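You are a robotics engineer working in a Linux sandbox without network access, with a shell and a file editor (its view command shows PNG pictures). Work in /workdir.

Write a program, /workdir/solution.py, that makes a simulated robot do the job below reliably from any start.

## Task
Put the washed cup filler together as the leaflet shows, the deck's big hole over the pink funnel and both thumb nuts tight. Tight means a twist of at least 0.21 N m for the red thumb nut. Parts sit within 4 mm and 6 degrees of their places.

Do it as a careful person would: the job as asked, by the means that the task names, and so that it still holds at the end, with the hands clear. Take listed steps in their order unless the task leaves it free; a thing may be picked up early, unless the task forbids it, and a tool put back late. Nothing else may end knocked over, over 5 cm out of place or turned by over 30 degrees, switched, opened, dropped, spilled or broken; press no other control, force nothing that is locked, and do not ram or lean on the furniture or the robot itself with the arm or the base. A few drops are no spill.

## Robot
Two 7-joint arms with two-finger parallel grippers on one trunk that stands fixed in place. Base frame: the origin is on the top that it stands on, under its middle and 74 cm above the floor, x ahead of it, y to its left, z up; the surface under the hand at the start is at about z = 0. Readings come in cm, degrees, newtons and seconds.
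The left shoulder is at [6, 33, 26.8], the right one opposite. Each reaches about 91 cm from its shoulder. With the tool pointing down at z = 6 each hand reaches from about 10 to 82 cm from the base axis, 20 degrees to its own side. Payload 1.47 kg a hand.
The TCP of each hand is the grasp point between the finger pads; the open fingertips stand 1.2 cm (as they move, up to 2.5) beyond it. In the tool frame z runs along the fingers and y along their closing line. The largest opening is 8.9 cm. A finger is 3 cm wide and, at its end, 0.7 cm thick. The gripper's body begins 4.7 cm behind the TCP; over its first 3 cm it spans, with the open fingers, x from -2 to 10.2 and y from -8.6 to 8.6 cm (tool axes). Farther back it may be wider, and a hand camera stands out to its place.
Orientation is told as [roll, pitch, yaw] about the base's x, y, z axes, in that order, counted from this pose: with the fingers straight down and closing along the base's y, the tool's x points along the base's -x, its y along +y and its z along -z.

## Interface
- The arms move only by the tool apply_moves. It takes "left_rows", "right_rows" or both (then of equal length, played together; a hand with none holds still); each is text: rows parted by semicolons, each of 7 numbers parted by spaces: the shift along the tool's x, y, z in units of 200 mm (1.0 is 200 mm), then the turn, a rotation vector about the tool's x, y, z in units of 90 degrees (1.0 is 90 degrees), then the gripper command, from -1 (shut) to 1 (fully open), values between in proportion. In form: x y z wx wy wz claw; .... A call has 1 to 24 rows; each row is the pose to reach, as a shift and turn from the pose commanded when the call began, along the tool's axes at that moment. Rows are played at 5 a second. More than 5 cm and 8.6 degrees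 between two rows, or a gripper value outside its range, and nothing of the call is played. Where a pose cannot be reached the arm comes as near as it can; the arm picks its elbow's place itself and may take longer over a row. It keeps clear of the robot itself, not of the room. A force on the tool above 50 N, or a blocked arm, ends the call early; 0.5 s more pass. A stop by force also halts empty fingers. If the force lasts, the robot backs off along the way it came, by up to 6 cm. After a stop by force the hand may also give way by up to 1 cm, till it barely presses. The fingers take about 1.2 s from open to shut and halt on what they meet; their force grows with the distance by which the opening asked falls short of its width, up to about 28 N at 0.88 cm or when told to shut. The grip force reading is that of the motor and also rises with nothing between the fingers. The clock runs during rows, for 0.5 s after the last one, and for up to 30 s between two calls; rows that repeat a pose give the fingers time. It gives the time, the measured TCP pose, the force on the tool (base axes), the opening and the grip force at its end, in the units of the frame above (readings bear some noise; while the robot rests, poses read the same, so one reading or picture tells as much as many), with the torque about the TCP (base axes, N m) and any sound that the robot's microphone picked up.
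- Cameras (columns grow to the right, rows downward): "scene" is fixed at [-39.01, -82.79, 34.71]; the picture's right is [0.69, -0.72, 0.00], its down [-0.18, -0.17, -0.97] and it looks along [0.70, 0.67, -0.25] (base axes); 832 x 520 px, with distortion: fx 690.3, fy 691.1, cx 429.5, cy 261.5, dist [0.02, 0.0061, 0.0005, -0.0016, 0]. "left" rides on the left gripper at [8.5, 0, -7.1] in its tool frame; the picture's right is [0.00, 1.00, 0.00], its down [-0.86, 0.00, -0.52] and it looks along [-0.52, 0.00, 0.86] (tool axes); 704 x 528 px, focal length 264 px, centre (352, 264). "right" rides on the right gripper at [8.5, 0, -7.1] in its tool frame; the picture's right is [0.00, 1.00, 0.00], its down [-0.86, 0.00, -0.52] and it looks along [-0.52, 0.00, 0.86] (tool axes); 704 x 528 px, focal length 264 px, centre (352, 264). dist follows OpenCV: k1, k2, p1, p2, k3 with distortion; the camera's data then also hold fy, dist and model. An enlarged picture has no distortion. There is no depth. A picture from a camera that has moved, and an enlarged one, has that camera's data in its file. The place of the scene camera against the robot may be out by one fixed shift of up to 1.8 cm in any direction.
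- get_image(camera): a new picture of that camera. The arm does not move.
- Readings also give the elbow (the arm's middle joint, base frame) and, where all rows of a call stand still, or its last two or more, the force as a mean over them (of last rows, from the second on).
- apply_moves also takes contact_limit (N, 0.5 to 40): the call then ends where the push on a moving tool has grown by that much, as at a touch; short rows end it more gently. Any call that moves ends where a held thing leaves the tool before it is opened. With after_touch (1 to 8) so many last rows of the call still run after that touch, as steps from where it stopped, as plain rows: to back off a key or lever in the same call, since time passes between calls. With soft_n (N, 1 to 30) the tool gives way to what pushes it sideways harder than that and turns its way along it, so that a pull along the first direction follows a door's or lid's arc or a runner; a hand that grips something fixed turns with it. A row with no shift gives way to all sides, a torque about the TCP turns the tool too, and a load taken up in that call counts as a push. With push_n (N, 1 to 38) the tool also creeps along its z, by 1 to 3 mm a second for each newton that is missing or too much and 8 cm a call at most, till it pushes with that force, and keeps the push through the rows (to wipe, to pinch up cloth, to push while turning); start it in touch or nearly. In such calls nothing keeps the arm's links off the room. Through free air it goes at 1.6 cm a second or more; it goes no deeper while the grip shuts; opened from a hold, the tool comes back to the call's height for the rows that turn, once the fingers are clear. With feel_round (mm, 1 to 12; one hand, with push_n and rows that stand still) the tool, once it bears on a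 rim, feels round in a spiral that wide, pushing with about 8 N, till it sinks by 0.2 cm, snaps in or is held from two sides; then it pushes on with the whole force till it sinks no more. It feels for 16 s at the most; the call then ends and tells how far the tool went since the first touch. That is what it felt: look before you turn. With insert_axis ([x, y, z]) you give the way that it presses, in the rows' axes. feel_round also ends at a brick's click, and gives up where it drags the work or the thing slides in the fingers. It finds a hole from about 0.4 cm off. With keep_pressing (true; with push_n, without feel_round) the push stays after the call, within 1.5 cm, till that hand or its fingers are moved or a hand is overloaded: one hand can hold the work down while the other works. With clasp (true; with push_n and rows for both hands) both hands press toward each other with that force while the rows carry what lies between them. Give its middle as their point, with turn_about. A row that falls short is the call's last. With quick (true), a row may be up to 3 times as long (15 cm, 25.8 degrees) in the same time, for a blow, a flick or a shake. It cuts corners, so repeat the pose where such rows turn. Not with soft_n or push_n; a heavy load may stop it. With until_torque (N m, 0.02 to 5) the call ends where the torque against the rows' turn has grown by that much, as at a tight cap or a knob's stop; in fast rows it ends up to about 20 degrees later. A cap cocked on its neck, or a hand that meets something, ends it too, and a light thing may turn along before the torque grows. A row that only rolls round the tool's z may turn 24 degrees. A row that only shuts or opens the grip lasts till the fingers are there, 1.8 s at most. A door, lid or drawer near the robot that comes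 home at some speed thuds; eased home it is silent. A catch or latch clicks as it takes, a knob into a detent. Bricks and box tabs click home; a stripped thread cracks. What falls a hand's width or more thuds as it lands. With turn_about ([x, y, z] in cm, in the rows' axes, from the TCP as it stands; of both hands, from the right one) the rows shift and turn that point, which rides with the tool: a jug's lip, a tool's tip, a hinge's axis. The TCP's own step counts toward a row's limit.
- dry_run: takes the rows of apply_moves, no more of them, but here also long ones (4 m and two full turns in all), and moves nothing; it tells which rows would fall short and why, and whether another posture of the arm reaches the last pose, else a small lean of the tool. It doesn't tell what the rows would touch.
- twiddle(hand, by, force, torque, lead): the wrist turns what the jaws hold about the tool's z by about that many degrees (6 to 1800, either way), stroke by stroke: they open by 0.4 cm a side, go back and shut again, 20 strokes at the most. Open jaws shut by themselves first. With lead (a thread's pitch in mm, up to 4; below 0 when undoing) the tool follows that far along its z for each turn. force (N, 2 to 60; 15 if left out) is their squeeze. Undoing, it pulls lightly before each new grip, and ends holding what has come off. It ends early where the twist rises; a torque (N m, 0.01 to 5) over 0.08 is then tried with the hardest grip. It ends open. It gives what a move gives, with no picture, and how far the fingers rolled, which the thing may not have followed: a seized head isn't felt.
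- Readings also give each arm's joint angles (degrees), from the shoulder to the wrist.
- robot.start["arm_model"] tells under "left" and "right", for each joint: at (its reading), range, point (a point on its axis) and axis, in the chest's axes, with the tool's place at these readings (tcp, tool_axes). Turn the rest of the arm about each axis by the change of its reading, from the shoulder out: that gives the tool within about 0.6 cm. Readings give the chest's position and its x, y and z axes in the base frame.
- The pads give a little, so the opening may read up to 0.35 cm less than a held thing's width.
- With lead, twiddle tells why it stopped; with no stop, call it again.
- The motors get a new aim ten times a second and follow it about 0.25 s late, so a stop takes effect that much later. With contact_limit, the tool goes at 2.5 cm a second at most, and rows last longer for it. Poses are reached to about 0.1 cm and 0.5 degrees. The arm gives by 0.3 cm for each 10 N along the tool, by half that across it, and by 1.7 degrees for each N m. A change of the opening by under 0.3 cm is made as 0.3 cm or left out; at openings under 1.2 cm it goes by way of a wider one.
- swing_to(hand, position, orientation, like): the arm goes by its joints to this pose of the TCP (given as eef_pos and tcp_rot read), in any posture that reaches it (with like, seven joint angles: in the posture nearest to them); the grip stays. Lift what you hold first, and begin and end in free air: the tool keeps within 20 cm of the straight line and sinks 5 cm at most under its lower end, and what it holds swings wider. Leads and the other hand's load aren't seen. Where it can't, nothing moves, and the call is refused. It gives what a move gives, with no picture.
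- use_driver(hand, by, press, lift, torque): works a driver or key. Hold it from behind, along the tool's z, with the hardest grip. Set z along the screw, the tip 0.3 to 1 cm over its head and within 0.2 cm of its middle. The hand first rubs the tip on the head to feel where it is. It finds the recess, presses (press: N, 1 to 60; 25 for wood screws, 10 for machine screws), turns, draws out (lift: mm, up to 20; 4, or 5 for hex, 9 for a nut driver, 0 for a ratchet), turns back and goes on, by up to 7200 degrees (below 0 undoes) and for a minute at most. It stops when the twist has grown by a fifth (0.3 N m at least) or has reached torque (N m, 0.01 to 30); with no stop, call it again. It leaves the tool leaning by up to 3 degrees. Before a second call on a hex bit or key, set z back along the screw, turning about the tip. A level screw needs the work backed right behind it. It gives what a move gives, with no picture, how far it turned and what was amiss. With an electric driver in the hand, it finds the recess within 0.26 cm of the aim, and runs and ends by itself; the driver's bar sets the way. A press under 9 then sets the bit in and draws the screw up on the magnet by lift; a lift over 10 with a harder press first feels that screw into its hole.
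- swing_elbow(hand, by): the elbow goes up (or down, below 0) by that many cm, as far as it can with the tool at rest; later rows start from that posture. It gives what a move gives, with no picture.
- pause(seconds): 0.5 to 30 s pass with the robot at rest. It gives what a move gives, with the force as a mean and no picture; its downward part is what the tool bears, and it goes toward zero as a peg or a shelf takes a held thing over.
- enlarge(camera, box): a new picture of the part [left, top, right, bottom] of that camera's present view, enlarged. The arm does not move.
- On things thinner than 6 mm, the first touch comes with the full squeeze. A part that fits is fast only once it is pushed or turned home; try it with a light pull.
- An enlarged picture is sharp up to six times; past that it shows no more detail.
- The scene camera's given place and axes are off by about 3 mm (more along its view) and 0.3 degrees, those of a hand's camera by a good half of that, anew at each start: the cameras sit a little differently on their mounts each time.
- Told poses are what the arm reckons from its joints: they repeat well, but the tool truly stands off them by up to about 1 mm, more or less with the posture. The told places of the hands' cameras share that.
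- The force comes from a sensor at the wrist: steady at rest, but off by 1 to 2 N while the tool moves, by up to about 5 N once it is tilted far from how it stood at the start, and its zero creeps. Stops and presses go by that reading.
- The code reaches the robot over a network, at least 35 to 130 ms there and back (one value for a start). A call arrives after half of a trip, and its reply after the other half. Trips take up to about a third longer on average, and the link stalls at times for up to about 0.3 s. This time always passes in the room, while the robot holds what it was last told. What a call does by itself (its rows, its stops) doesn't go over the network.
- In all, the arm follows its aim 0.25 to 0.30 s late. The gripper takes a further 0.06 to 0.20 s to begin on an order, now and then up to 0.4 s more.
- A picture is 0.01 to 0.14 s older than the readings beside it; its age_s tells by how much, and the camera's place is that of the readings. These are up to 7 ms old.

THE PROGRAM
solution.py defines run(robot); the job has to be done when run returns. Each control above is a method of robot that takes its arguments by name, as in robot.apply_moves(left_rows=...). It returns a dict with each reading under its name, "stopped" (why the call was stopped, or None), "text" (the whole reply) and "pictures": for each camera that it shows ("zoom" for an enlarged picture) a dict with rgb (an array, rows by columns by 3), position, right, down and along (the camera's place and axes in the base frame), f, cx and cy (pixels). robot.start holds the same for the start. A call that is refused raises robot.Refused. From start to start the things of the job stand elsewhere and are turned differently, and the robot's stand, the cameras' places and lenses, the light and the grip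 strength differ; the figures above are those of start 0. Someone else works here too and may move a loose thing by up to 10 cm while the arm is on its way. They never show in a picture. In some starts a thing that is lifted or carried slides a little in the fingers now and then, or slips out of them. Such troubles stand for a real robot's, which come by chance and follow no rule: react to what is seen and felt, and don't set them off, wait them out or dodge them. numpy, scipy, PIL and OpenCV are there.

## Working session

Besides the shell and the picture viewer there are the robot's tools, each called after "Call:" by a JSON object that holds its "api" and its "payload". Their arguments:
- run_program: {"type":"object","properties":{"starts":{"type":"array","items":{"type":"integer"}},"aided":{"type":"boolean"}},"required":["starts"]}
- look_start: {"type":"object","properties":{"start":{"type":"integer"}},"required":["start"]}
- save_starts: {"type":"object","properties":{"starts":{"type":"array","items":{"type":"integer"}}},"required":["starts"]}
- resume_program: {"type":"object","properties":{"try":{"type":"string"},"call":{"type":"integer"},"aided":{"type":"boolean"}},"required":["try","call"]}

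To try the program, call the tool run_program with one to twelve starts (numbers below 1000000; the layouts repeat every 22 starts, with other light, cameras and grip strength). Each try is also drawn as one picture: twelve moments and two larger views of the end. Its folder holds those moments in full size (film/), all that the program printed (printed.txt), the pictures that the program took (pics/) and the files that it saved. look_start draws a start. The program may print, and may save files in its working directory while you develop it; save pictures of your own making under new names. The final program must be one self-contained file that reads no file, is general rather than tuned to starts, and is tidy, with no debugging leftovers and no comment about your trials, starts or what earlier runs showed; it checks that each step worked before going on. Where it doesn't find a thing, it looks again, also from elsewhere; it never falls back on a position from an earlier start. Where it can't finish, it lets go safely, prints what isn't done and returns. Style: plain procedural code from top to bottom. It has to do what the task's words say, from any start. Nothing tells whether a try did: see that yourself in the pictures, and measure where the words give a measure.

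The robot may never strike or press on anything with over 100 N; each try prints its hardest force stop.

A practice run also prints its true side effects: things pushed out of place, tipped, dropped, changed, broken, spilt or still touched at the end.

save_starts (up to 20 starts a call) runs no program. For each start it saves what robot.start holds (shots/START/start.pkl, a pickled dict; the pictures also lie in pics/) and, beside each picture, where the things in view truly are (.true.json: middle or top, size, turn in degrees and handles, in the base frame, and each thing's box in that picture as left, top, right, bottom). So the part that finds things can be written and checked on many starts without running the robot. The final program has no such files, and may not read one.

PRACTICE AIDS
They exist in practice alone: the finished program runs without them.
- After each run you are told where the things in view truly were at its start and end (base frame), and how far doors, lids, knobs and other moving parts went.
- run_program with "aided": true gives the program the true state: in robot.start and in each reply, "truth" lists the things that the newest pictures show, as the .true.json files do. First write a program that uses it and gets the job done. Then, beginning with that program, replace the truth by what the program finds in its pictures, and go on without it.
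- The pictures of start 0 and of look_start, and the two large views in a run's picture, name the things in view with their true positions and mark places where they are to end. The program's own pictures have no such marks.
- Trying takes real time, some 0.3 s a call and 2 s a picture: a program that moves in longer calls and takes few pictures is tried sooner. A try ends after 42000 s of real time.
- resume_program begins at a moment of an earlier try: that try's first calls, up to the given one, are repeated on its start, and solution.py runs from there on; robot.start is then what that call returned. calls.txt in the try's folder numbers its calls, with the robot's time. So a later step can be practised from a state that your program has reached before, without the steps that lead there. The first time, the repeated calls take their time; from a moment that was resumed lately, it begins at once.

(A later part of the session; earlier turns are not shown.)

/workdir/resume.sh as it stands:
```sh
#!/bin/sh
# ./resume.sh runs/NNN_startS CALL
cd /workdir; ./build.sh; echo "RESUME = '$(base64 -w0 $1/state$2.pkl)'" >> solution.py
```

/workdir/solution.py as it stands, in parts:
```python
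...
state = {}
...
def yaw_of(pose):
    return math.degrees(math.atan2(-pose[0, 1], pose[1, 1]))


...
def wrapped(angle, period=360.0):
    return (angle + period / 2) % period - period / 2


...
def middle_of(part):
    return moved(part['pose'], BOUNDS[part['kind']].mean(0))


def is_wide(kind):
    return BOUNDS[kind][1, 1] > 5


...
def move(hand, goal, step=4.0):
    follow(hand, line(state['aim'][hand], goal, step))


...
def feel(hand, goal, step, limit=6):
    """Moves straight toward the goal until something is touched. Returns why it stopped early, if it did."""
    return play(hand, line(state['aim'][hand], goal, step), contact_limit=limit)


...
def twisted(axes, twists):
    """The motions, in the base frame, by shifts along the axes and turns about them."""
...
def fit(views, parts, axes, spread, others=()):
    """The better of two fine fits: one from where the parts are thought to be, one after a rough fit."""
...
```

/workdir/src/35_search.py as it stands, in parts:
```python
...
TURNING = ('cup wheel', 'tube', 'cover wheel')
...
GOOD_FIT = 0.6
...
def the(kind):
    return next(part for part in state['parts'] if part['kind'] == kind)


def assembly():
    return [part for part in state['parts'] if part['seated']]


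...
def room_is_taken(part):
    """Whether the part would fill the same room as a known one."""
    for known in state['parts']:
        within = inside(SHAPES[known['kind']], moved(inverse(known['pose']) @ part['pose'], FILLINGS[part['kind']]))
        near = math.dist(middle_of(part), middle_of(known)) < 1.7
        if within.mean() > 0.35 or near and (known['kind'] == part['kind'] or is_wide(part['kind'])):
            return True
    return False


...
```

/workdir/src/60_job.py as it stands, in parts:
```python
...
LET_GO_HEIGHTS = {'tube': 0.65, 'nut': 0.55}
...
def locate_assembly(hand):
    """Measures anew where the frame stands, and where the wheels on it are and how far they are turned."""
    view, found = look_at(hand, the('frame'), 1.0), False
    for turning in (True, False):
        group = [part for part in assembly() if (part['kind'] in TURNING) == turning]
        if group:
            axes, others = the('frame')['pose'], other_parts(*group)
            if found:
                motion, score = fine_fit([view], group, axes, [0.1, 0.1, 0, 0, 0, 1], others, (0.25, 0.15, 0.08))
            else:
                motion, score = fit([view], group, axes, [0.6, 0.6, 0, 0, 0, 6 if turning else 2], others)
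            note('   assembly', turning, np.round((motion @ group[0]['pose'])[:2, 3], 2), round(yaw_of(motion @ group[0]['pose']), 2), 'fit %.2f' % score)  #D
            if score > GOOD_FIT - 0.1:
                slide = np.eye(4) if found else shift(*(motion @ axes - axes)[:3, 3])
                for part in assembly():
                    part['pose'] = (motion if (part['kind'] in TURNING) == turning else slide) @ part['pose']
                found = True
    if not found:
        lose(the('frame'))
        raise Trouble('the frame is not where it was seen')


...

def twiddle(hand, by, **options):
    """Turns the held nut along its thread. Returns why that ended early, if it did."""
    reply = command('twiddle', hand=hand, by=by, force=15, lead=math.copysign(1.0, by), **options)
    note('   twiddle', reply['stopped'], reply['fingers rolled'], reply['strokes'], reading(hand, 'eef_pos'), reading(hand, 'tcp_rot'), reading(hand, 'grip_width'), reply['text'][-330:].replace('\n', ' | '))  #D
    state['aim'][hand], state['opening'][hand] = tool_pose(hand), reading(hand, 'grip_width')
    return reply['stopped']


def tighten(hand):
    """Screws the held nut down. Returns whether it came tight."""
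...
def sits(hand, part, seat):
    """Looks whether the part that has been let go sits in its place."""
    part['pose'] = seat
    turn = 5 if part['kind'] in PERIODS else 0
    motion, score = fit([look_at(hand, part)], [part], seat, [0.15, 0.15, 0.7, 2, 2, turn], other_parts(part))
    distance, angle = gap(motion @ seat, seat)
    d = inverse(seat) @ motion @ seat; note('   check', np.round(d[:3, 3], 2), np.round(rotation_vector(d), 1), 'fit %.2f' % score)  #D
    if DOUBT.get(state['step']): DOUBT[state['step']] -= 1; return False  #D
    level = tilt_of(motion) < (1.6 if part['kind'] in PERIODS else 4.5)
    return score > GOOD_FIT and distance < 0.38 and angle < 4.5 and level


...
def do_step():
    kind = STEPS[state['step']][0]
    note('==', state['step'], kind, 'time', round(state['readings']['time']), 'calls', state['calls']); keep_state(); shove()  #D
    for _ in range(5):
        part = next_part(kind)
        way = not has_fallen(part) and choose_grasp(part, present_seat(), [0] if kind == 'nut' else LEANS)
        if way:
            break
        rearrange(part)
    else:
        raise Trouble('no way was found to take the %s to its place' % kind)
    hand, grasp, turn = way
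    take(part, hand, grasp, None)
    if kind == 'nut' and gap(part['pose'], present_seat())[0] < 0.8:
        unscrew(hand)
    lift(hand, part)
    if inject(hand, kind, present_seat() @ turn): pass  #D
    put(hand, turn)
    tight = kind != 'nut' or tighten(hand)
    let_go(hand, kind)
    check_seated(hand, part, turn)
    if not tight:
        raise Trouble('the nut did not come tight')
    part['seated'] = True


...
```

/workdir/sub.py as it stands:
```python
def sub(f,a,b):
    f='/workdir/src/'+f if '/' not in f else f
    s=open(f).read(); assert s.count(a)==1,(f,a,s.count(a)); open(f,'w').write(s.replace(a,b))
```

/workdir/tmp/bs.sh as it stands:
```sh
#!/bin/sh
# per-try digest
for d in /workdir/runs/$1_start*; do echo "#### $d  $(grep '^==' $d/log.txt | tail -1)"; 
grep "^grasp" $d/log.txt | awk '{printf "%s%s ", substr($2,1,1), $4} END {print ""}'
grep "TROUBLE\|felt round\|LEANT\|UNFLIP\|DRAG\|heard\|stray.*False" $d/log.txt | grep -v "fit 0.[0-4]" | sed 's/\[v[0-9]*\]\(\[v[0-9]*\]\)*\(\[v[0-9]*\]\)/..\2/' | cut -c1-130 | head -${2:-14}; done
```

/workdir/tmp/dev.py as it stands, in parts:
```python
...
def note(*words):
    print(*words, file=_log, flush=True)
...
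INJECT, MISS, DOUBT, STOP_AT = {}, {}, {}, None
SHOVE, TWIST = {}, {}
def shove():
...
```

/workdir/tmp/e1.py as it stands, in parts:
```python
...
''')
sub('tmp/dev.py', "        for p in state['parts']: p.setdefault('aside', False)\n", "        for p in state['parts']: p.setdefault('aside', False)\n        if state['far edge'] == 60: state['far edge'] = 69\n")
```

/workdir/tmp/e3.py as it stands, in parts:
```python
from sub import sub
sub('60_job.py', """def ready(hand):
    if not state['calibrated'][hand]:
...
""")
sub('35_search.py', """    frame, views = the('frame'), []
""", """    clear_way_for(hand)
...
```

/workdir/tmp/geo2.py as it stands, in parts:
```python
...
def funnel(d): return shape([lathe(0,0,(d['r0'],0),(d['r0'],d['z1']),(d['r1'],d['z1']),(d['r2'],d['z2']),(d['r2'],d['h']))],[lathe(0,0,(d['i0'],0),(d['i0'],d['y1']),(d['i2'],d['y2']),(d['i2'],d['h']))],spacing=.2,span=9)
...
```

Call:
{"api": "run_program", "payload": {"starts": [33,44,46,47,49,51,52]}}

```text
start 33: the program ran to its end; ended at 974 s after 491 calls; force stops 0; side effects: none; picture: runs/037_start33/film.png
truly, at the start (base frame, cm): filler frame middle [30.8, -12.9, 9.9], turned -90.0 degrees; filler funnel middle [46.6, 22.9, 2.6], turned -91.0 degrees; filler leg middle [15.4, 25.8, 7.2], turned -89.0 degrees; filler leg middle [19.8, 25.9, 7.2], turned -89.0 degrees; filler leg middle [24.2, 26.0, 7.2], turned -89.0 degrees; filler deck middle [24.3, 8.5, 1.3], turned -50.0 degrees; cup wheel middle [43.0, 9.0, 1.1], turned -78.0 degrees; portion tube middle [15.6, -19.6, 1.4], turned -98.0 degrees; portion tube middle [18.2, -31.5, 1.4], turned -86.0 degrees; portion tube middle [13.2, -44.1, 1.4], turned -119.0 degrees; portion tube middle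 [25.6, -28.3, 1.4], turned -99.0 degrees; portion tube middle [27.3, -34.6, 1.4], turned -88.0 degrees; portion tube middle [23.7, -41.9, 1.4], turned -88.0 degrees; cover wheel middle [41.0, -32.6, 1.0], turned -65.0 degrees; hopper bridge middle [30.5, -51.1, 0.5], turned -100.0 degrees; filler hopper middle [47.1, -49.8, 4.9], turned -81.0 degrees
truly, at the end (base frame, cm): filler frame middle [30.8, -12.9, 9.9], turned -90.0 degrees; filler funnel middle [24.1, -13.0, 9.6], turned -142.0 degrees; filler leg middle [26.1, -18.3, 7.0], turned -150.0 degrees; filler leg middle [35.4, -12.9, 7.0], turned 121.0 degrees; filler deck middle [29.3, -13.0, 13.8], turned -89.0 degrees; cup wheel middle [29.3, -13.0, 14.2], turned -90.0 degrees; portion tube middle [24.0, -13.1, 14.6], turned -18.0 degrees; portion tube middle [31.9, -17.5, 14.6], turned -65.0 degrees; portion tube middle [26.7, -17.5, 14.6], turned 22.0 degrees; portion tube middle [31.9, -8.5, 14.6], turned 42.0 degrees; portion tube middle [34.4, -13.0, 14.6], turned -47.0 degrees; portion tube middle [26.6, -8.5, 14.6], turned -29.0 degrees; cover wheel middle [29.3, -12.9, 16.3], turned -30.0 degrees; hopper bridge middle [34.5, -12.9, 18.0], turned -90.0 degrees; filler hopper middle [34.5, -12.8, 21.2], turned -20.0 degrees; red thumb nut middle [39.6, -12.8, 19.2], turned -93.0 degrees

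start 44: the program ran to its end; ended at 1024 s after 468 calls; force stops 0; side effects: none; picture: runs/037_start44/film.png
truly, at the start (base frame, cm): filler frame middle [29.4, -13.0, 9.9], turned -90.0 degrees; filler funnel middle [49.1, 25.9, 2.6], turned -72.0 degrees; filler leg middle [18.1, 25.9, 7.2], turned -107.0 degrees; filler leg middle [22.3, 24.6, 7.2], turned -107.0 degrees; filler leg middle [26.5, 23.3, 7.2], turned -107.0 degrees; filler deck middle [24.3, 8.5, 1.3], turned -50.0 degrees; cup wheel middle [43.0, 9.0, 1.1], turned -78.0 degrees; portion tube middle [12.8, -24.7, 1.4], turned -109.0 degrees; portion tube middle [17.3, -31.9, 1.4], turned -117.0 degrees; portion tube middle [20.1, -41.8, 1.4], turned -96.0 degrees; portion tube middle [24.5, -27.5, 1.4], turned -82.0 degrees; portion tube middle [25.7, -35.3, 1.4], turned -95.0 degrees; portion tube middle [27.7, -41.8, 1.4], turned -90.0 degrees; cover wheel middle [41.0, -32.6, 1.0], turned -65.0 degrees; hopper bridge middle [24.1, -51.3, 0.5], turned -72.0 degrees; filler hopper middle [44.1, -49.6, 4.9], turned -94.0 degrees
truly, at the end (base frame, cm): filler frame middle [29.4, -13.0, 9.9], turned -90.0 degrees; filler funnel middle [22.8, -13.0, 9.6], turned -131.0 degrees; filler leg middle [24.7, -18.4, 7.0], turned -147.0 degrees; filler leg middle [24.7, -7.6, 7.0], turned -18.0 degrees; filler leg middle [34.1, -13.0, 7.0], turned 123.0 degrees; filler deck middle [27.8, -13.0, 13.8], turned -90.0 degrees; cup wheel middle [27.9, -13.1, 14.2], turned -88.0 degrees; portion tube middle [30.7, -17.4, 14.6], turned -169.0 degrees; portion tube middle [25.4, -17.6, 14.6], turned -23.0 degrees; portion tube middle [22.6, -13.2, 14.6], turned -15.0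 degrees; portion tube middle [25.1, -8.7, 14.6], turned -52.0 degrees; portion tube middle [30.3, -8.4, 14.6], turned 37.0 degrees; portion tube middle [33.1, -12.9, 14.6], turned -47.0 degrees; cover wheel middle [27.8, -12.9, 16.3], turned -28.0 degrees; hopper bridge middle [33.1, -13.0, 18.0], turned -90.0 degrees; filler hopper middle [33.2, -13.0, 21.2], turned -36.0 degrees
Step 6: the cup wheel is no longer where it was seen.

start 46: the program ran to its end; ended at 1035 s after 546 calls; force stops 0; side effects: none; picture: runs/037_start46/film.png
truly, at the start (base frame, cm): filler frame middle [29.4, -13.0, 9.9], turned -90.0 degrees; filler funnel middle [47.6, 24.3, 2.6], turned -80.0 degrees; filler leg middle [14.0, 23.9, 7.2], turned -99.0 degrees; filler leg middle [18.3, 23.2, 7.2], turned -99.0 degrees; filler leg middle [22.7, 22.6, 7.2], turned -99.0 degrees; filler deck middle [24.3, 8.5, 1.3], turned -50.0 degrees; cup wheel middle [43.0, 9.0, 1.1], turned -78.0 degrees; portion tube middle [18.7, -41.8, 1.4], turned -58.0 degrees; portion tube middle [22.5, -28.1, 1.4], turned -103.0 degrees; portion tube middle [26.8, -35.8, 1.4], turned -87.0 degrees; portion tube middle [26.0, -42.0, 1.4], turned -84.0 degrees; cover wheel middle [41.0, -32.6, 1.0], turned -65.0 degrees; hopper bridge middle [21.5, -51.5, 0.5], turned -78.0 degrees; filler hopper middle [44.3, -49.8, 4.9], turned -101.0 degrees; red thumb nut middle [37.4, 21.1, 0.8], turned 100.0 degrees; red thumb nut middle [31.5, 28.6, 0.8], turned 76.0 degrees
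truly, at the end (base frame, cm): filler frame middle [29.4, -13.0, 9.9], turned -90.0 degrees; filler funnel middle [22.6, -13.0, 9.6], turned -141.0 degrees; filler leg middle [24.6, -18.4, 7.0], turned -89.0 degrees; filler leg middle [24.7, -7.6, 7.0], turned -19.0 degrees; filler leg middle [34.0, -12.9, 7.0], turned -170.0 degrees; filler deck middle [27.8, -13.0, 13.8], turned -90.0 degrees; cup wheel middle [27.8, -13.0, 14.2], turned -90.0 degrees; portion tube middle [25.1, -8.5, 14.6], turned -99.0 degrees; portion tube middle [30.4, -17.5, 14.6], turned -178.0 degrees; portion tube middle [25.2, -17.5, 14.6], turned 33.0 degrees; portion tube middle [22.6, -13.0, 14.6], turned -124.0 degrees; portion tube middle [30.4, -8.6, 14.6], turned 33.0 degrees; portion tube middle [33.0, -13.1, 14.6], turned -24.0 degrees; cover wheel middle [27.8, -12.9, 16.3], turned -30.0 degrees; hopper bridge middle [33.1, -13.0, 18.0], turned -90.0 degrees; filler hopper middle [33.1, -13.0, 21.2], turned -40.0 degrees
Step 12: the right arm did not get where it was sent (out of reach).

start 47: the program ran to its end; ended at 808 s after 668 calls; force stops 0; side effects: none; picture: runs/037_start47/film.png
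truly, at the start (base frame, cm): filler frame middle [34.4, -18.0, 9.9], turned -90.0 degrees; filler funnel middle [53.3, 19.7, 2.6], turned -107.0 degrees; filler leg middle [20.0, 19.4, 7.2], turned -92.0 degrees; filler leg middle [24.4, 19.3, 7.2], turned -92.0 degrees; filler leg middle [28.8, 19.1, 7.2], turned -92.0 degrees; filler deck middle [20.4, 3.5, 1.3], turned -49.0 degrees; cup wheel middle [43.3, 2.4, 1.1], turned -76.0 degrees; portion tube middle [19.8, -26.8, 1.4], turned -91.0 degrees; portion tube middle [18.4, -39.0, 1.4], turned -128.0 degrees; portion tube middle [23.3, -46.0, 1.4], turned -105.0 degrees; portion tube middle [28.2, -30.9, 1.4], turned -103.0 degrees; portion tube middle [26.1, -37.8, 1.4], turned -92.0 degrees; portion tube middle [32.1, -49.1, 1.4], turned -92.0 degrees; cover wheel middle [46.0, -37.6, 1.0], turned -65.0 degrees; hopper bridge middle [19.1, -55.1, 0.5], turned -97.0 degrees; filler hopper middle [47.9, -55.1, 4.9], turned -81.0 degrees
truly, at the end (base frame, cm): filler frame middle [34.5, -17.9, 9.9], turned -90.0 degrees; filler funnel middle [27.6, -17.8, 9.6], turned -156.0 degrees; filler leg middle [29.7, -23.3, 7.0], turned -150.0 degrees; filler leg middle [29.8, -12.6, 7.0], turned -164.0 degrees; filler leg middle [39.0, -18.0, 7.0], turned 122.0 degrees; filler deck middle [32.8, -17.9, 13.8], turned -89.0 degrees; cup wheel middle [32.8, -18.0, 14.2], turned -106.0 degrees; portion tube middle [19.8, -26.8, 1.4], turned -91.0 degrees; portion tube middle [18.4, -39.0, 1.4], turned -128.0 degrees; portion tube middle [23.3, -46.0, 1.4], turned -105.0 degrees; portion tube middle [28.2, -30.9, 1.4], turned -103.0 degrees; portion tube middle [26.1, -37.8, 1.4], turned -92.0 degrees; portion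 tube middle [32.1, -49.1, 1.4], turned -92.0 degrees; cover wheel middle [46.0, -37.6, 1.0], turned -65.0 degrees; hopper bridge middle [19.1, -55.1, 0.5], turned -97.0 degrees; filler hopper middle [47.9, -55.1, 4.9], turned -81.0 degrees
Step 6: the cup wheel does not sit in its place.
Step 6: the cup wheel was not found.
Not done. Still to be fitted: cup wheel, tube, tube, tube, tube, tube, tube, cover wheel, bridge, nut, nut, hopper.

start 49: the program ran to its end; ended at 987 s after 459 calls; force stops 0; side effects: none; picture: runs/037_start49/film.png
truly, at the start (base frame, cm): filler frame middle [29.4, -13.0, 9.9], turned -90.0 degrees; filler funnel middle [46.2, 27.7, 2.6], turned -84.0 degrees; filler leg middle [15.9, 22.8, 7.2], turned -85.0 degrees; filler leg middle [20.3, 23.2, 7.2], turned -85.0 degrees; filler leg middle [24.7, 23.5, 7.2], turned -85.0 degrees; filler deck middle [24.3, 8.5, 1.3], turned -50.0 degrees; cup wheel middle [42.7, 8.5, 1.1], turned -81.0 degrees; portion tube middle [12.7, -17.4, 1.4], turned -98.0 degrees; portion tube middle [20.4, -29.9, 1.4], turned -106.0 degrees; portion tube middle [20.6, -40.3, 1.4], turned -62.0 degrees; portion tube middle [27.7, -27.0, 1.4], turned -90.0 degrees; portion tube middle [27.3, -35.6, 1.4], turned -89.0 degrees; portion tube middle [27.1, -41.8, 1.4], turned -86.0 degrees; cover wheel middle [41.0, -32.6, 1.0], turned -65.0 degrees; hopper bridge middle [17.5, -50.8, 0.5], turned -71.0 degrees; filler hopper middle [40.1, -49.7, 4.9], turned -97.0 degrees
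truly, at the end (base frame, cm): filler frame middle [29.4, -13.0, 9.9], turned -90.0 degrees; filler funnel middle [22.5, -13.0, 9.6], turned -144.0 degrees; filler leg middle [24.7, -18.4, 7.0], turned -165.0 degrees; filler leg middle [24.8, -7.6, 7.0], turned -15.0 degrees; filler leg middle [34.1, -13.0, 7.0], turned 125.0 degrees; filler deck middle [27.8, -13.0, 13.8], turned -90.0 degrees; cup wheel middle [27.7, -13.1, 14.2], turned -90.0 degrees; portion tube middle [22.5, -13.1, 14.6], turned -87.0 degrees; portion tube middle [30.3, -17.6, 14.6], turned -77.0 degrees; portion tube middle [25.1, -17.6, 14.6], turned 39.0 degrees; portion tube middle [30.3, -8.7, 14.6], turned 39.0 degrees; portion tube middle [25.1, -8.6, 14.6], turned 9.0 degrees; portion tube middle [32.8, -13.0, 14.6], turned -15.0 degrees; cover wheel middle [27.8, -13.1, 16.3], turned -30.0 degrees; hopper bridge middle [33.0, -13.0, 18.0], turned -90.0 degrees; filler hopper middle [32.9, -13.0, 21.2], turned -37.0 degrees

start 51: the program ran to its end; ended at 1022 s after 534 calls; force stops 0; side effects: none; picture: runs/037_start51/film.png
truly, at the start (base frame, cm): filler frame middle [29.4, -33.0, 9.9], turned -90.0 degrees; filler funnel middle [43.7, 3.6, 2.6], turned -119.0 degrees; filler leg middle [14.7, 5.5, 7.2], turned -88.0 degrees; filler leg middle [19.1, 5.7, 7.2], turned -88.0 degrees; filler leg middle [23.5, 5.8, 7.2], turned -88.0 degrees; filler deck middle [24.3, -11.5, 1.3], turned -50.0 degrees; cup wheel middle [43.0, -11.0, 1.1], turned -78.0 degrees; portion tube middle [20.0, -46.3, 1.4], turned -71.0 degrees; portion tube middle [14.4, -56.0, 1.4], turned -83.0 degrees; portion tube middle [6.8, -59.8, 1.4], turned -67.0 degrees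; portion tube middle [27.0, -48.2, 1.4], turned -94.0 degrees; portion tube middle [27.2, -55.3, 1.4], turned -84.0 degrees; portion tube middle [22.3, -62.8, 1.4], turned -111.0 degrees; cover wheel middle [41.0, -52.6, 1.0], turned -65.0 degrees; hopper bridge middle [18.7, -70.7, 0.5], turned -90.0 degrees; filler hopper middle [49.4, -69.4, 4.9], turned -84.0 degrees
truly, at the end (base frame, cm): filler frame middle [29.4, -32.9, 9.9], turned -90.0 degrees; filler funnel middle [22.6, -33.0, 9.6], turned 150.0 degrees; filler leg middle [24.8, -38.3, 7.0], turned 171.0 degrees; filler leg middle [24.6, -27.6, 7.0], turned -38.0 degrees; filler leg middle [34.0, -32.9, 7.0], turned -118.0 degrees; filler deck middle [27.8, -32.9, 13.8], turned -90.0 degrees; cup wheel middle [27.7, -32.9, 14.2], turned -90.0 degrees; portion tube middle [30.3, -37.5, 14.6], turned 37.0 degrees; portion tube middle [25.1, -37.4, 14.6], turned -34.0 degrees; portion tube middle [25.1, -28.4, 14.6], turned 27.0 degrees; portion tube middle [22.5, -32.9, 14.6], turned -25.0 degrees; portion tube middle [30.3, -28.4, 14.6], turned -36.0 degrees; portion tube middle [32.9, -33.0, 14.6], turned -30.0 degrees; cover wheel middle [27.8, -32.9, 16.3], turned -30.0 degrees; hopper bridge middle [33.0, -33.0, 18.0], turned -90.0 degrees; filler hopper middle [33.0, -32.9, 21.2], turned -36.0 degrees
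Step 14: the right arm did not get where it was sent (stopped in row 5 (right hand): the held thing left the tool; the commanded pose is now the measured one).
Step 16: the nut did not come up with the hand.

start 52: the program ran to its end; ended at 982 s after 444 calls; force stops 0; side effects: none; picture: runs/037_start52/film.png
truly, at the start (base frame, cm): filler frame middle [34.4, -18.0, 9.9], turned -90.0 degrees; filler funnel middle [59.7, 8.6, 2.6], turned -79.0 degrees; filler leg middle [26.4, 23.7, 7.2], turned -116.0 degrees; filler leg middle [30.4, 21.8, 7.2], turned -116.0 degrees; filler leg middle [34.3, 19.8, 7.2], turned -116.0 degrees; filler deck middle [17.1, 1.1, 1.3], turned -82.0 degrees; cup wheel middle [43.3, 2.8, 1.1], turned -82.0 degrees; portion tube middle [16.5, -27.2, 1.4], turned -109.0 degrees; portion tube middle [17.0, -33.8, 1.4], turned -88.0 degrees; portion tube middle [14.3, -46.5, 1.4], turned -99.0 degrees; portion tube middle [32.1, -31.0, 1.4], turned -76.0 degrees; portion tube middle [28.7, -38.7, 1.4], turned -71.0 degrees; portion tube middle [31.0, -46.0, 1.4], turned -96.0 degrees; cover wheel middle [46.0, -37.6, 1.0], turned -65.0 degrees; hopper bridge middle [29.4, -55.9, 0.5], turned -99.0 degrees; filler hopper middle [49.0, -54.9, 4.9], turned -87.0 degrees
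truly, at the end (base frame, cm): filler frame middle [34.4, -18.0, 9.9], turned -90.0 degrees; filler funnel middle [27.6, -18.1, 9.6], turned -110.0 degrees; filler leg middle [29.7, -23.4, 7.0], turned -157.0 degrees; filler leg middle [29.7, -12.7, 7.0], turned -168.0 degrees; filler leg middle [38.9, -18.0, 7.0], turned 129.0 degrees; filler deck middle [32.8, -18.1, 13.8], turned -90.0 degrees; cup wheel middle [32.8, -18.1, 14.2], turned -90.0 degrees; portion tube middle [30.2, -22.6, 14.6], turned -89.0 degrees; portion tube middle [35.5, -22.6, 14.6], turned -71.0 degrees; portion tube middle [27.6, -18.1, 14.6], turned 1.0 degrees; portion tube middle [35.3, -13.5, 14.6], turned -76.0 degrees; portion tube middle [30.1, -13.5, 14.6], turned -10.0 degrees; portion tube middle [37.9, -18.0, 14.6], turned -44.0 degrees; cover wheel middle [32.9, -18.0, 16.3], turned -29.0 degrees; hopper bridge middle [38.0, -18.0, 18.0], turned -90.0 degrees; filler hopper middle [38.0, -18.0, 21.2], turned -35.0 degrees
```

```bash
cd /workdir; sh tmp/bs.sh 037 8 | cut -c1-120; grep -h "^calibrated" runs/037*/log.txt | cut -c12-130; echo; awk '/^== 5/{f=1} f' runs/037_start47/log.txt | sed 's/\[v[0-9]*\]\(\[v[0-9]*\]\)*\(\[v[0-9]*\]\)/..\2/' | cut -c1-170 | head -48
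```

```text
#### /workdir/runs/037_start33  == 16 hopper time 934 calls 464
l2.2 l5.4 l4.8 l6.4 l3.1 l2.1 r5.7 r6.7 r5.8 r16.4 r6.7 r9.5 r2.3 r2.7 l5.3 l5.0 r0.7 
#### /workdir/runs/037_start44  == 16 hopper time 981 calls 441
l2.2 l4.0 r3.4 l4.3 l3.1 l2.2 l2.1 r5.6 r6.2 r6.6 r5.9 r7.6 r12.4 r2.4 r1.1 l5.2 l4.8 r0.6 
   felt round, left -1.16 stopped in row 2 (left hand): it sank and bears again, or is held from two sides; the commande
TROUBLE the cup wheel is no longer where it was seen
..[v61]   stray cup wheel [33.46  8.31  0.03] tilt 0.1 fit 0.72 False
   felt round, left 0.00 stopped in row 2 (left hand): it sank and bears again, or is held from two sides; the commanded
#### /workdir/runs/037_start46  == 16 hopper time 995 calls 520
l2.2 r11.1 r5.7 l7.0 l3.0 l2.2 r6.1 r5.8 l7.5 l7.8 r6.8 r13.0 r16.9 r2.2 r1.2 l5.1 l4.7 r0.7 
TROUBLE the right arm did not get where it was sent (out of reach)
#### /workdir/runs/037_start47  == 5 cup wheel time 283 calls 187
l2.3 l4.9 l2.1 r1.6 r2.9 r2.1 
TROUBLE the cup wheel does not sit in its place
TROUBLE the cup wheel was not found
#### /workdir/runs/037_start49  == 16 hopper time 946 calls 433
l2.2 l4.3 r3.1 r3.9 r3.0 r2.2 r7.4 r6.8 r5.7 l7.0 r6.8 r9.7 r2.3 r1.7 l5.3 l4.8 r0.7 
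#### /workdir/runs/037_start51  == 16 hopper time 988 calls 509
r16.5 r5.4 r2.6 r1.8 r3.1 r2.4 r4.7 r5.5 r5.6 r6.7 r6.0 r9.0 r2.4 r1.0 r0.8 r5.0 r4.5 r5.0 r0.2 
   heard thud 529.3
TROUBLE the right arm did not get where it was sent (stopped in row 5 (right hand): the held thing left the tool; the co
..[v125]   stray bridge [ 20.64 -62.74   0.06] tilt 0.7 fit 0.92 False
TROUBLE the nut did not come up with the hand
..[v154]   stray nut [33.06 10.17 -0.  ] tilt 1.2 fit 0.92 False
#### /workdir/runs/037_start52  == 16 hopper time 945 calls 419
l2.5 l4.6 l1.8 l1.5 l3.3 l2.5 r5.1 r7.0 r5.1 r6.3 r9.3 r10.8 r2.2 r0.9 l5.5 r5.2 r0.0 
left [ 0.13  0.03 -0.2 ] [-0.07 -0.16  0.23] [ 29.19 -12.91] 0.04 [0.27 0.78 0.78 0.78] score 0.78
right [0.01 0.61 0.18] [-0.17 -0.01  0.08] [ 29.21 -12.95] 0.33 [0.8  0.21 0.81 0.22] score 0.81
left [-0.03  0.01 -0.06] [ 0.01  0.05 -0.05] [ 27.91 -13.03] 0.21 [0.74 0.74 0.74 0.74] score 0.74
right [ 0.13 -0.01  0.25] [-0.09 -0.16  0.02] [ 27.88 -12.99] -0.22 [0.83 0.83 0.83 0.83] score 0.83
left [0.01 0.16 0.11] [-0.07 -0.06  0.04] [ 27.8  -13.03] 0.04 [0.76 0.77 0.77 0.77] score 0.77
right [0.18 0.15 0.15] [ 0.08 -0.17  0.03] [ 27.82 -13.  ] 0.08 [0.81 0.81 0.81 0.81] score 0.81
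left [-0.07  0.21  0.12] [0.14 0.09 0.08] [ 32.77 -17.99] 0.05 [0.77 0.77 0.77 0.77] score 0.77
right [-0.06  0.24  0.12] [-0.02 -0.06  0.12] [ 32.8  -17.95] -0.11 [0.86 0.86 0.86 0.86] score 0.86
left [ 0.2   0.28 -0.26] [-0.18  0.03  0.01] [ 27.65 -13.03] -0.14 [0.76 0.76 0.76 0.76] score 0.76
right [ 0.01  0.21 -0.14] [-0.11 -0.01 -0.07] [ 27.76 -13.06] -0.08 [0.84 0.84 0.84 0.84] score 0.84
left [-0.04  0.08  0.13] [-0.02 -0.24  0.28] [ 27.8  -32.97] -0.09 [0.79 0.79 0.79 0.79] score 0.79
right [-0.05  0.25  0.12] [0.08 0.08 0.11] [ 27.73 -32.98] -0.18 [0.84 0.84 0.84 0.84] score 0.84
left [ 0.02 -0.02  0.04] [ 0.09 -0.04 -0.05] [ 32.74 -18.02] 0.05 [0.68 0.68 0.68 0.68] score 0.68
right [ 0.07  0.18 -0.24] [ 0.17  0.   -0.14] [ 32.77 -18.  ] -0.07 [0.84 0.84 0.84 0.84] score 0.84

== 5 cup wheel time 246 calls 160
grasp right cost 2.1 lean 0 pick [ 51.  44. 249.] 180 put [ 31.  29. 249.] 180 yaw 140 j3 8.4
[v54]   before grasp [43.28  2.41  0.  ] moved [0.03 0.  ] fit 0.92
   width 2.95 28.3 [0.3, -0.2, -0.1]
   way 4 8 12 16 19 22 22 22 22
..[v56]   in hand [-0.04  0.02 -0.05] [0.  0.1 0.4] fit 0.93 2.95
[v57]   assembly False [ 32.77 -17.94] -0.18 fit 0.86
..[v59]   in hand [-0.02 -0.02  0.02] [-0.1  0.  -0. ] fit 0.91 2.95
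   pressed, left -0.04 [0.7, -0.7, 2.2] [0.05, 0.03, -0.04]
[v60]   check [ 0.06 -0.05 -0.01] [  0.1  -0.  -12.4] fit 0.54
[v61]   assembly False [ 32.83 -17.93] -0.04 fit 0.68
[v62]   check [-0.02 -0.04 -0.01] [-0.   0.  -0.7] fit 0.36
TROUBLE the cup wheel does not sit in its place
== 5 cup wheel time 283 calls 187
   hope cup wheel [ 56.  -35.8   1.5] 0 likely 0.29
..[v70]   stray cup wheel [ 32.79 -17.97  13.14] tilt 0.0 fit 0.86 True
   stray cup wheel [ 55.92 -34.3    1.22] tilt 6.6 fit 0.00 False
   hope cup wheel [ 57.6 -35.8   1.5] 0 likely 0.33
   hope cup wheel [ 39.6 -24.6  14.4] 0 likely 0.32
   hope cup wheel [ 42.6 -28.7   1.5] 0 likely 0.31
   hope cup wheel [ 57.6 -24.8   1.5] 0 likely 0.29
..[v90]   stray cup wheel [ 32.78 -18.    13.07] tilt 0.2 fit 0.90 True
   stray cup wheel [ 57.6  -24.51   0.5 ] tilt 1.9 fit 0.12 False
   stray cup wheel [ 55.93 -34.15   2.12] tilt 19.6 fit 0.00 False
   stray cup wheel [ 38.73 -25.14  12.98] tilt 12.7 fit 0.00 False
   stray cup wheel [ 42.17 -29.31  -0.1 ] tilt 4.5 fit 0.00 False
..[v94]   stray cup wheel [ 32.82 -17.97  13.13] tilt 0.3 fit 0.86 True
   hope cup wheel [ 55.3 -38.7   1.5] 0 likely 0.35
   hope cup wheel [ 40.4 -24.6  14.4] 0 likely 0.27
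..[v106]   stray cup wheel [ 32.85 -17.94  13.14] tilt 0.2 fit 0.88 True
   stray cup wheel [ 39.17 -24.24  12.9 ] tilt 3.8 fit 0.26 False
   stray cup wheel [ 55.1  -38.52   0.06] tilt 0.5 fit 0.24 True
   hope cup wheel [30.  44.3  1.5] 0 likely 0.46
   hope cup wheel [35.5 36.4  1.5] 0 likely 0.33
   hope cup wheel [36.5 -9.6 14.4] 0 likely 0.27
..[v122]   stray cup wheel [ 32.79 -17.97  13.13] tilt 0.2 fit 0.86 True
   stray cup wheel [29.89 44.34  0.33] tilt 2.2 fit 0.23 False
   stray cup wheel [35.42 37.16  1.03] tilt 18.1 fit 0.00 False
   stray cup wheel [36.4  -9.64 13.06] tilt 1.1 fit 0.00 False
   hope cup wheel [37.9 41.1  1.5] 0 likely 0.45
   hope cup wheel [32.4 49.   1.5] 0 likely 0.42
   hope cup wheel [ 64.8 -23.7   1.5] 0 likely 0.41
..[v138]   stray cup wheel [36.57 41.02  2.  ] tilt 23.8 fit 0.28 False
   stray cup wheel [32.67 49.26  1.71] tilt 16.9 fit 0.26 False
   stray cup wheel [ 64.08 -23.     1.24] tilt 1.7 fit 0.00 False
   stray cup wheel [ 32.76 -17.97  13.19] tilt 0.1 fit 0.00 True
   hope cup wheel [ 62.4 -31.6   1.5] 0 likely 0.45
   hope cup wheel [ 63.2 -19.7   1.5] 0 likely 0.41
```

```bash
cd /workdir && cat > tmp/e4.py <<'EOF'
from sub import sub
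sub('35_search.py', """        near = math.dist(middle_of(part), middle_of(known)) < 1.7
        if within.mean() > 0.35 or near and (known['kind'] == part['kind'] or is_wide(part['kind'])):
""", """        alike = known['kind'] == part['kind'] or is_wide(part['kind']) and not known['seated']
        if within.mean() > 0.35 or alike and math.dist(middle_of(part), middle_of(known)) < 1.7:
""")
sub('60_job.py', """6 if turning else 2], others)
""", """6 if turning else 2], others)
            if turning and score < GOOD_FIT + 0.1:
                wider = fit([view], group, axes, [0.3, 0.3, 0, 0, 0, 30], others)
                motion, score = max((motion, score), wider, key=lambda result: result[1])
""")
sub('60_job.py', '''def twiddle(hand, by, **options):''', '''def wheel_turn():
    """How far the cup wheel is turned from where one of its cups lies over the funnel."""
    return wrapped(yaw_of(the('cup wheel')['pose']) - yaw_of(the('frame')['pose']), 60)


def line_up_wheels(hand):
    """Turns the held cover, and with it the tubes and the cup wheel, until a tube stands over the funnel."""
    note('   wheel turn', round(wheel_turn(), 1))  #D
    if abs(wheel_turn()) > 2.5:
        back = twisted(the('frame')['pose'], [0, 0, 0, 0, 0, -wheel_turn()])[0]
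        if not feel(hand, back @ state['aim'][hand], 0.5):
            for part in assembly():
                if part['kind'] in TURNING:
                    part['pose'] = back @ part['pose']


def twiddle(hand, by, **options):''')
sub('60_job.py', """    tight = kind != 'nut' or tighten(hand)
""", """    if SPIN.get(state['step']): move(hand, twisted(the('frame')['pose'], [0, 0, 0, 0, 0, SPIN.pop(state['step'])])[0] @ state['aim'][hand], 0.5)  #D
    if kind == 'cover wheel':
        line_up_wheels(hand)
    tight = kind != 'nut' or tighten(hand)
""")
sub('60_job.py', """    return score > GOOD_FIT and distance < 0.38 and angle < 4.5 and level
""", """    in_line = part['kind'] != 'cover wheel' or abs(wheel_turn() + yaw_of(motion)) < 4.5
    return score > GOOD_FIT and distance < 0.38 and angle < 4.5 and level and in_line
""")
sub('tmp/dev.py', "SHOVE, TWIST = {}, {}", "SHOVE, TWIST, SPIN = {}, {}, {}")
EOF
PYTHONPATH=. python3 tmp/e4.py; awk '/^== 11/{f=1} f' runs/037_start46/log.txt | sed 's/\[v[0-9]*\]\(\[v[0-9]*\]\)*\(\[v[0-9]*\]\)/..\2/' | grep -v "dry run" | cut -c1-170 | head -16; grep -c "dry run" runs/037*/log.txt; grep "check \[" runs/037*/log.txt | awk '{print $NF}' | sort | head -12 | tr '\n' ' '; ./resume.sh runs/037_start47 187; echo "SPIN={8:14}; LET_GO_HEIGHTS['tube']=0.65; STOP_AT=14" >> solution.py; cat >> solution.py <<'EOF'
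_ds = do_step
def do_step():
    LET_GO_HEIGHTS['tube'] = 0.15 if state['step'] == 8 else 0.65
    _ds()
EOF
```

```text
== 11 tube time 485 calls 385
grasp right cost 13.0 lean -18 pick [ 12.  39. 219.] 162 put [ 29.  32. 192.] 162 yaw 200 j3 13.9
[v89]   before grasp [ 14.67 -25.4   -0.  ] moved [0.02 0.  ] fit 0.99
   stopped: out of reach [0.1, 0.1, -0.6] [15.23, -25.39, 7.33]
TROUBLE the right arm did not get where it was sent (out of reach)
== 11 tube time 500 calls 395
grasp right cost 16.9 lean -18 pick [ 12.  43. 133.] 162 put [ 29.  32. 192.] 162 yaw 200 j3 -6.6
[v90]   before grasp [ 14.68 -25.39  -0.  ] moved [0.07 0.  ] fit 0.94
   width 4.29 24.1 [0.5, 0.1, -0.1]
   way 4 8 11 15 18 22 22 22 22 22 22 22 22 22 22 22 22 22 22 22
[v91]   in hand [-0.   -0.02 -0.01] [0.1 0.  0. ] fit 0.89 4.29
[v92]   assembly True [ 27.8  -13.02] -0.11 fit 0.81
   assembly False [ 27.79 -13.  ] 0.19 fit 0.82
[v93]   in hand [-0.    0.02 -0.  ] [-0.  0.  0.] fit 0.92 4.29
   local [ 0.03 -0.02 -0.  ] fit 0.89
[v94]   pressed, left -0.18 [0.3, 0.4, -0.8] [-0.07, 0.04, 0.03]
runs/037_start33/log.txt:30
runs/037_start44/log.txt:0
runs/037_start46/log.txt:53
runs/037_start47/log.txt:0
runs/037_start49/log.txt:2
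runs/037_start51/log.txt:20
runs/037_start52/log.txt:0
0.36 0.54 0.83 0.86 0.87 0.87 0.87 0.87 0.88 0.88 0.88 0.89 1889 solution.py
```

Call:
{"api": "resume_program", "payload": {"try": "037_start47", "call": 187}}

```text
start 47: the program ran to its end; ended at 621 s after 243 calls; force stops 0; side effects: none; picture: runs/038_start47/film.png
truly, at the start (base frame, cm): filler frame middle [34.4, -18.0, 9.9], turned -90.0 degrees; filler funnel middle [53.3, 19.7, 2.6], turned -107.0 degrees; filler leg middle [20.0, 19.4, 7.2], turned -92.0 degrees; filler leg middle [24.4, 19.3, 7.2], turned -92.0 degrees; filler leg middle [28.8, 19.1, 7.2], turned -92.0 degrees; filler deck middle [20.4, 3.5, 1.3], turned -49.0 degrees; cup wheel middle [43.3, 2.4, 1.1], turned -76.0 degrees; portion tube middle [19.8, -26.8, 1.4], turned -91.0 degrees; portion tube middle [18.4, -39.0, 1.4], turned -128.0 degrees; portion tube middle [23.3, -46.0, 1.4], turned -105.0 degrees; portion tube middle [28.2, -30.9, 1.4], turned -103.0 degrees; portion tube middle [26.1, -37.8, 1.4], turned -92.0 degrees; portion tube middle [32.1, -49.1, 1.4], turned -92.0 degrees; cover wheel middle [46.0, -37.6, 1.0], turned -65.0 degrees; hopper bridge middle [19.1, -55.1, 0.5], turned -97.0 degrees; filler hopper middle [47.9, -55.1, 4.9], turned -81.0 degrees
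truly, at the end (base frame, cm): filler frame middle [34.5, -17.9, 9.9], turned -90.0 degrees; filler funnel middle [27.6, -17.8, 9.6], turned -156.0 degrees; filler leg middle [29.7, -23.3, 7.0], turned -149.0 degrees; filler deck middle [32.9, -17.9, 13.8], turned -90.0 degrees; cup wheel middle [32.8, -18.0, 14.2], turned -84.0 degrees; portion tube middle [30.7, -22.7, 14.6], turned -138.0 degrees; portion tube middle [35.9, -22.2, 14.6], turned -80.0 degrees; portion tube middle [29.9, -13.7, 14.6], turned -28.0 degrees; portion tube middle [35.0, -13.2, 14.6], turned -87.0 degrees; portion tube middle [27.6, -18.5, 14.6], turned -48.0 degrees; portion tube middle [37.9, -17.5, 14.6], turned -37.0 degrees; cover wheel middle [32.9, -17.9, 16.3], turned -26.0 degrees; hopper bridge middle [38.1, -17.9, 18.0], turned -90.0 degrees; filler hopper middle [47.9, -55.1, 4.9], turned -81.0 degrees; red thumb nut middle [38.6, 16.3, 0.8], turned 107.0 degrees; red thumb nut middle [37.9, 24.8, 0.8], turned 70.0 degrees
Step 7: the tube is no longer where it was seen.
```

```bash
cd /workdir && grep "^==\|TROUBLE\|check\|wheel turn\|assembly True\|felt\|turn on rod\|stray.*fit 0.[6-9]" runs/038_start47/log.txt | sed 's/\(\[v[0-9]*\]\)* *//' | cut -c1-110 | head -50
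```

```text
== 5 cup wheel time 283 calls 187
stray cup wheel [ 32.79 -17.96  13.14] tilt 0.1 fit 0.85 False
stray cup wheel [ 32.79 -17.97  13.14] tilt 0.0 fit 0.85 True
check [ 0.03 -0.05  0.04] [-0.1 -0.2  1.6] fit 0.92
== 6 tube time 332 calls 222
TROUBLE the tube is no longer where it was seen
== 6 tube time 352 calls 232
stray tube [ 30.09 -41.4   -0.08] tilt 0.2 fit 0.98 False
assembly True [ 32.92 -17.94] 1.48 fit 0.82
check [-0.05  0.1  -0.  ] [0.2 0.1 0. ] fit 0.99
== 7 tube time 387 calls 264
assembly True [ 32.9  -17.94] 1.48 fit 0.85
check [-0.05  0.05  0.  ] [ 0.2  0.1 -0. ] fit 0.95
== 8 tube time 420 calls 286
assembly True [ 35.34 -13.37] 11.81 fit 0.87
check [-0.57  0.25  0.29] [0.5 1.6 0. ] fit 0.91
assembly True [ 34.77 -13.2 ] 17.24 fit 0.83
check [-0.14 -0.01  0.02] [ 0.1  0.2 -0. ] fit 0.99
== 9 tube time 455 calls 312
assembly True [ 34.77 -13.21] 17.24 fit 0.80
check [-0.   -0.02  0.02] [ 0.   0.1 -0. ] fit 0.99
== 10 tube time 483 calls 333
assembly True [ 27.55 -18.68] 47.64 fit 0.82
check [0.09 0.09 0.04] [ 0.4 -1.2 -0. ] fit 0.96
== 11 tube time 520 calls 356
assembly True [ 27.63 -18.68] 47.48 fit 0.82
check [-0.04  0.03  0.01] [0.1 0.1 0. ] fit 0.97
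== 12 cover wheel time 556 calls 380
assembly True [ 27.64 -18.64] 47.29 fit 0.86
turn on rod -0.2
wheel turn 7.5
check [-0.02  0.05 -0.01] [0.1 0.  4.2] fit 0.92
== 13 bridge time 589 calls 407
assembly True [ 32.89 -17.9 ] 63.43 fit 0.73
check [-0.02 -0.01  0.07] [0.2 0.3 0.1] fit 0.90
```

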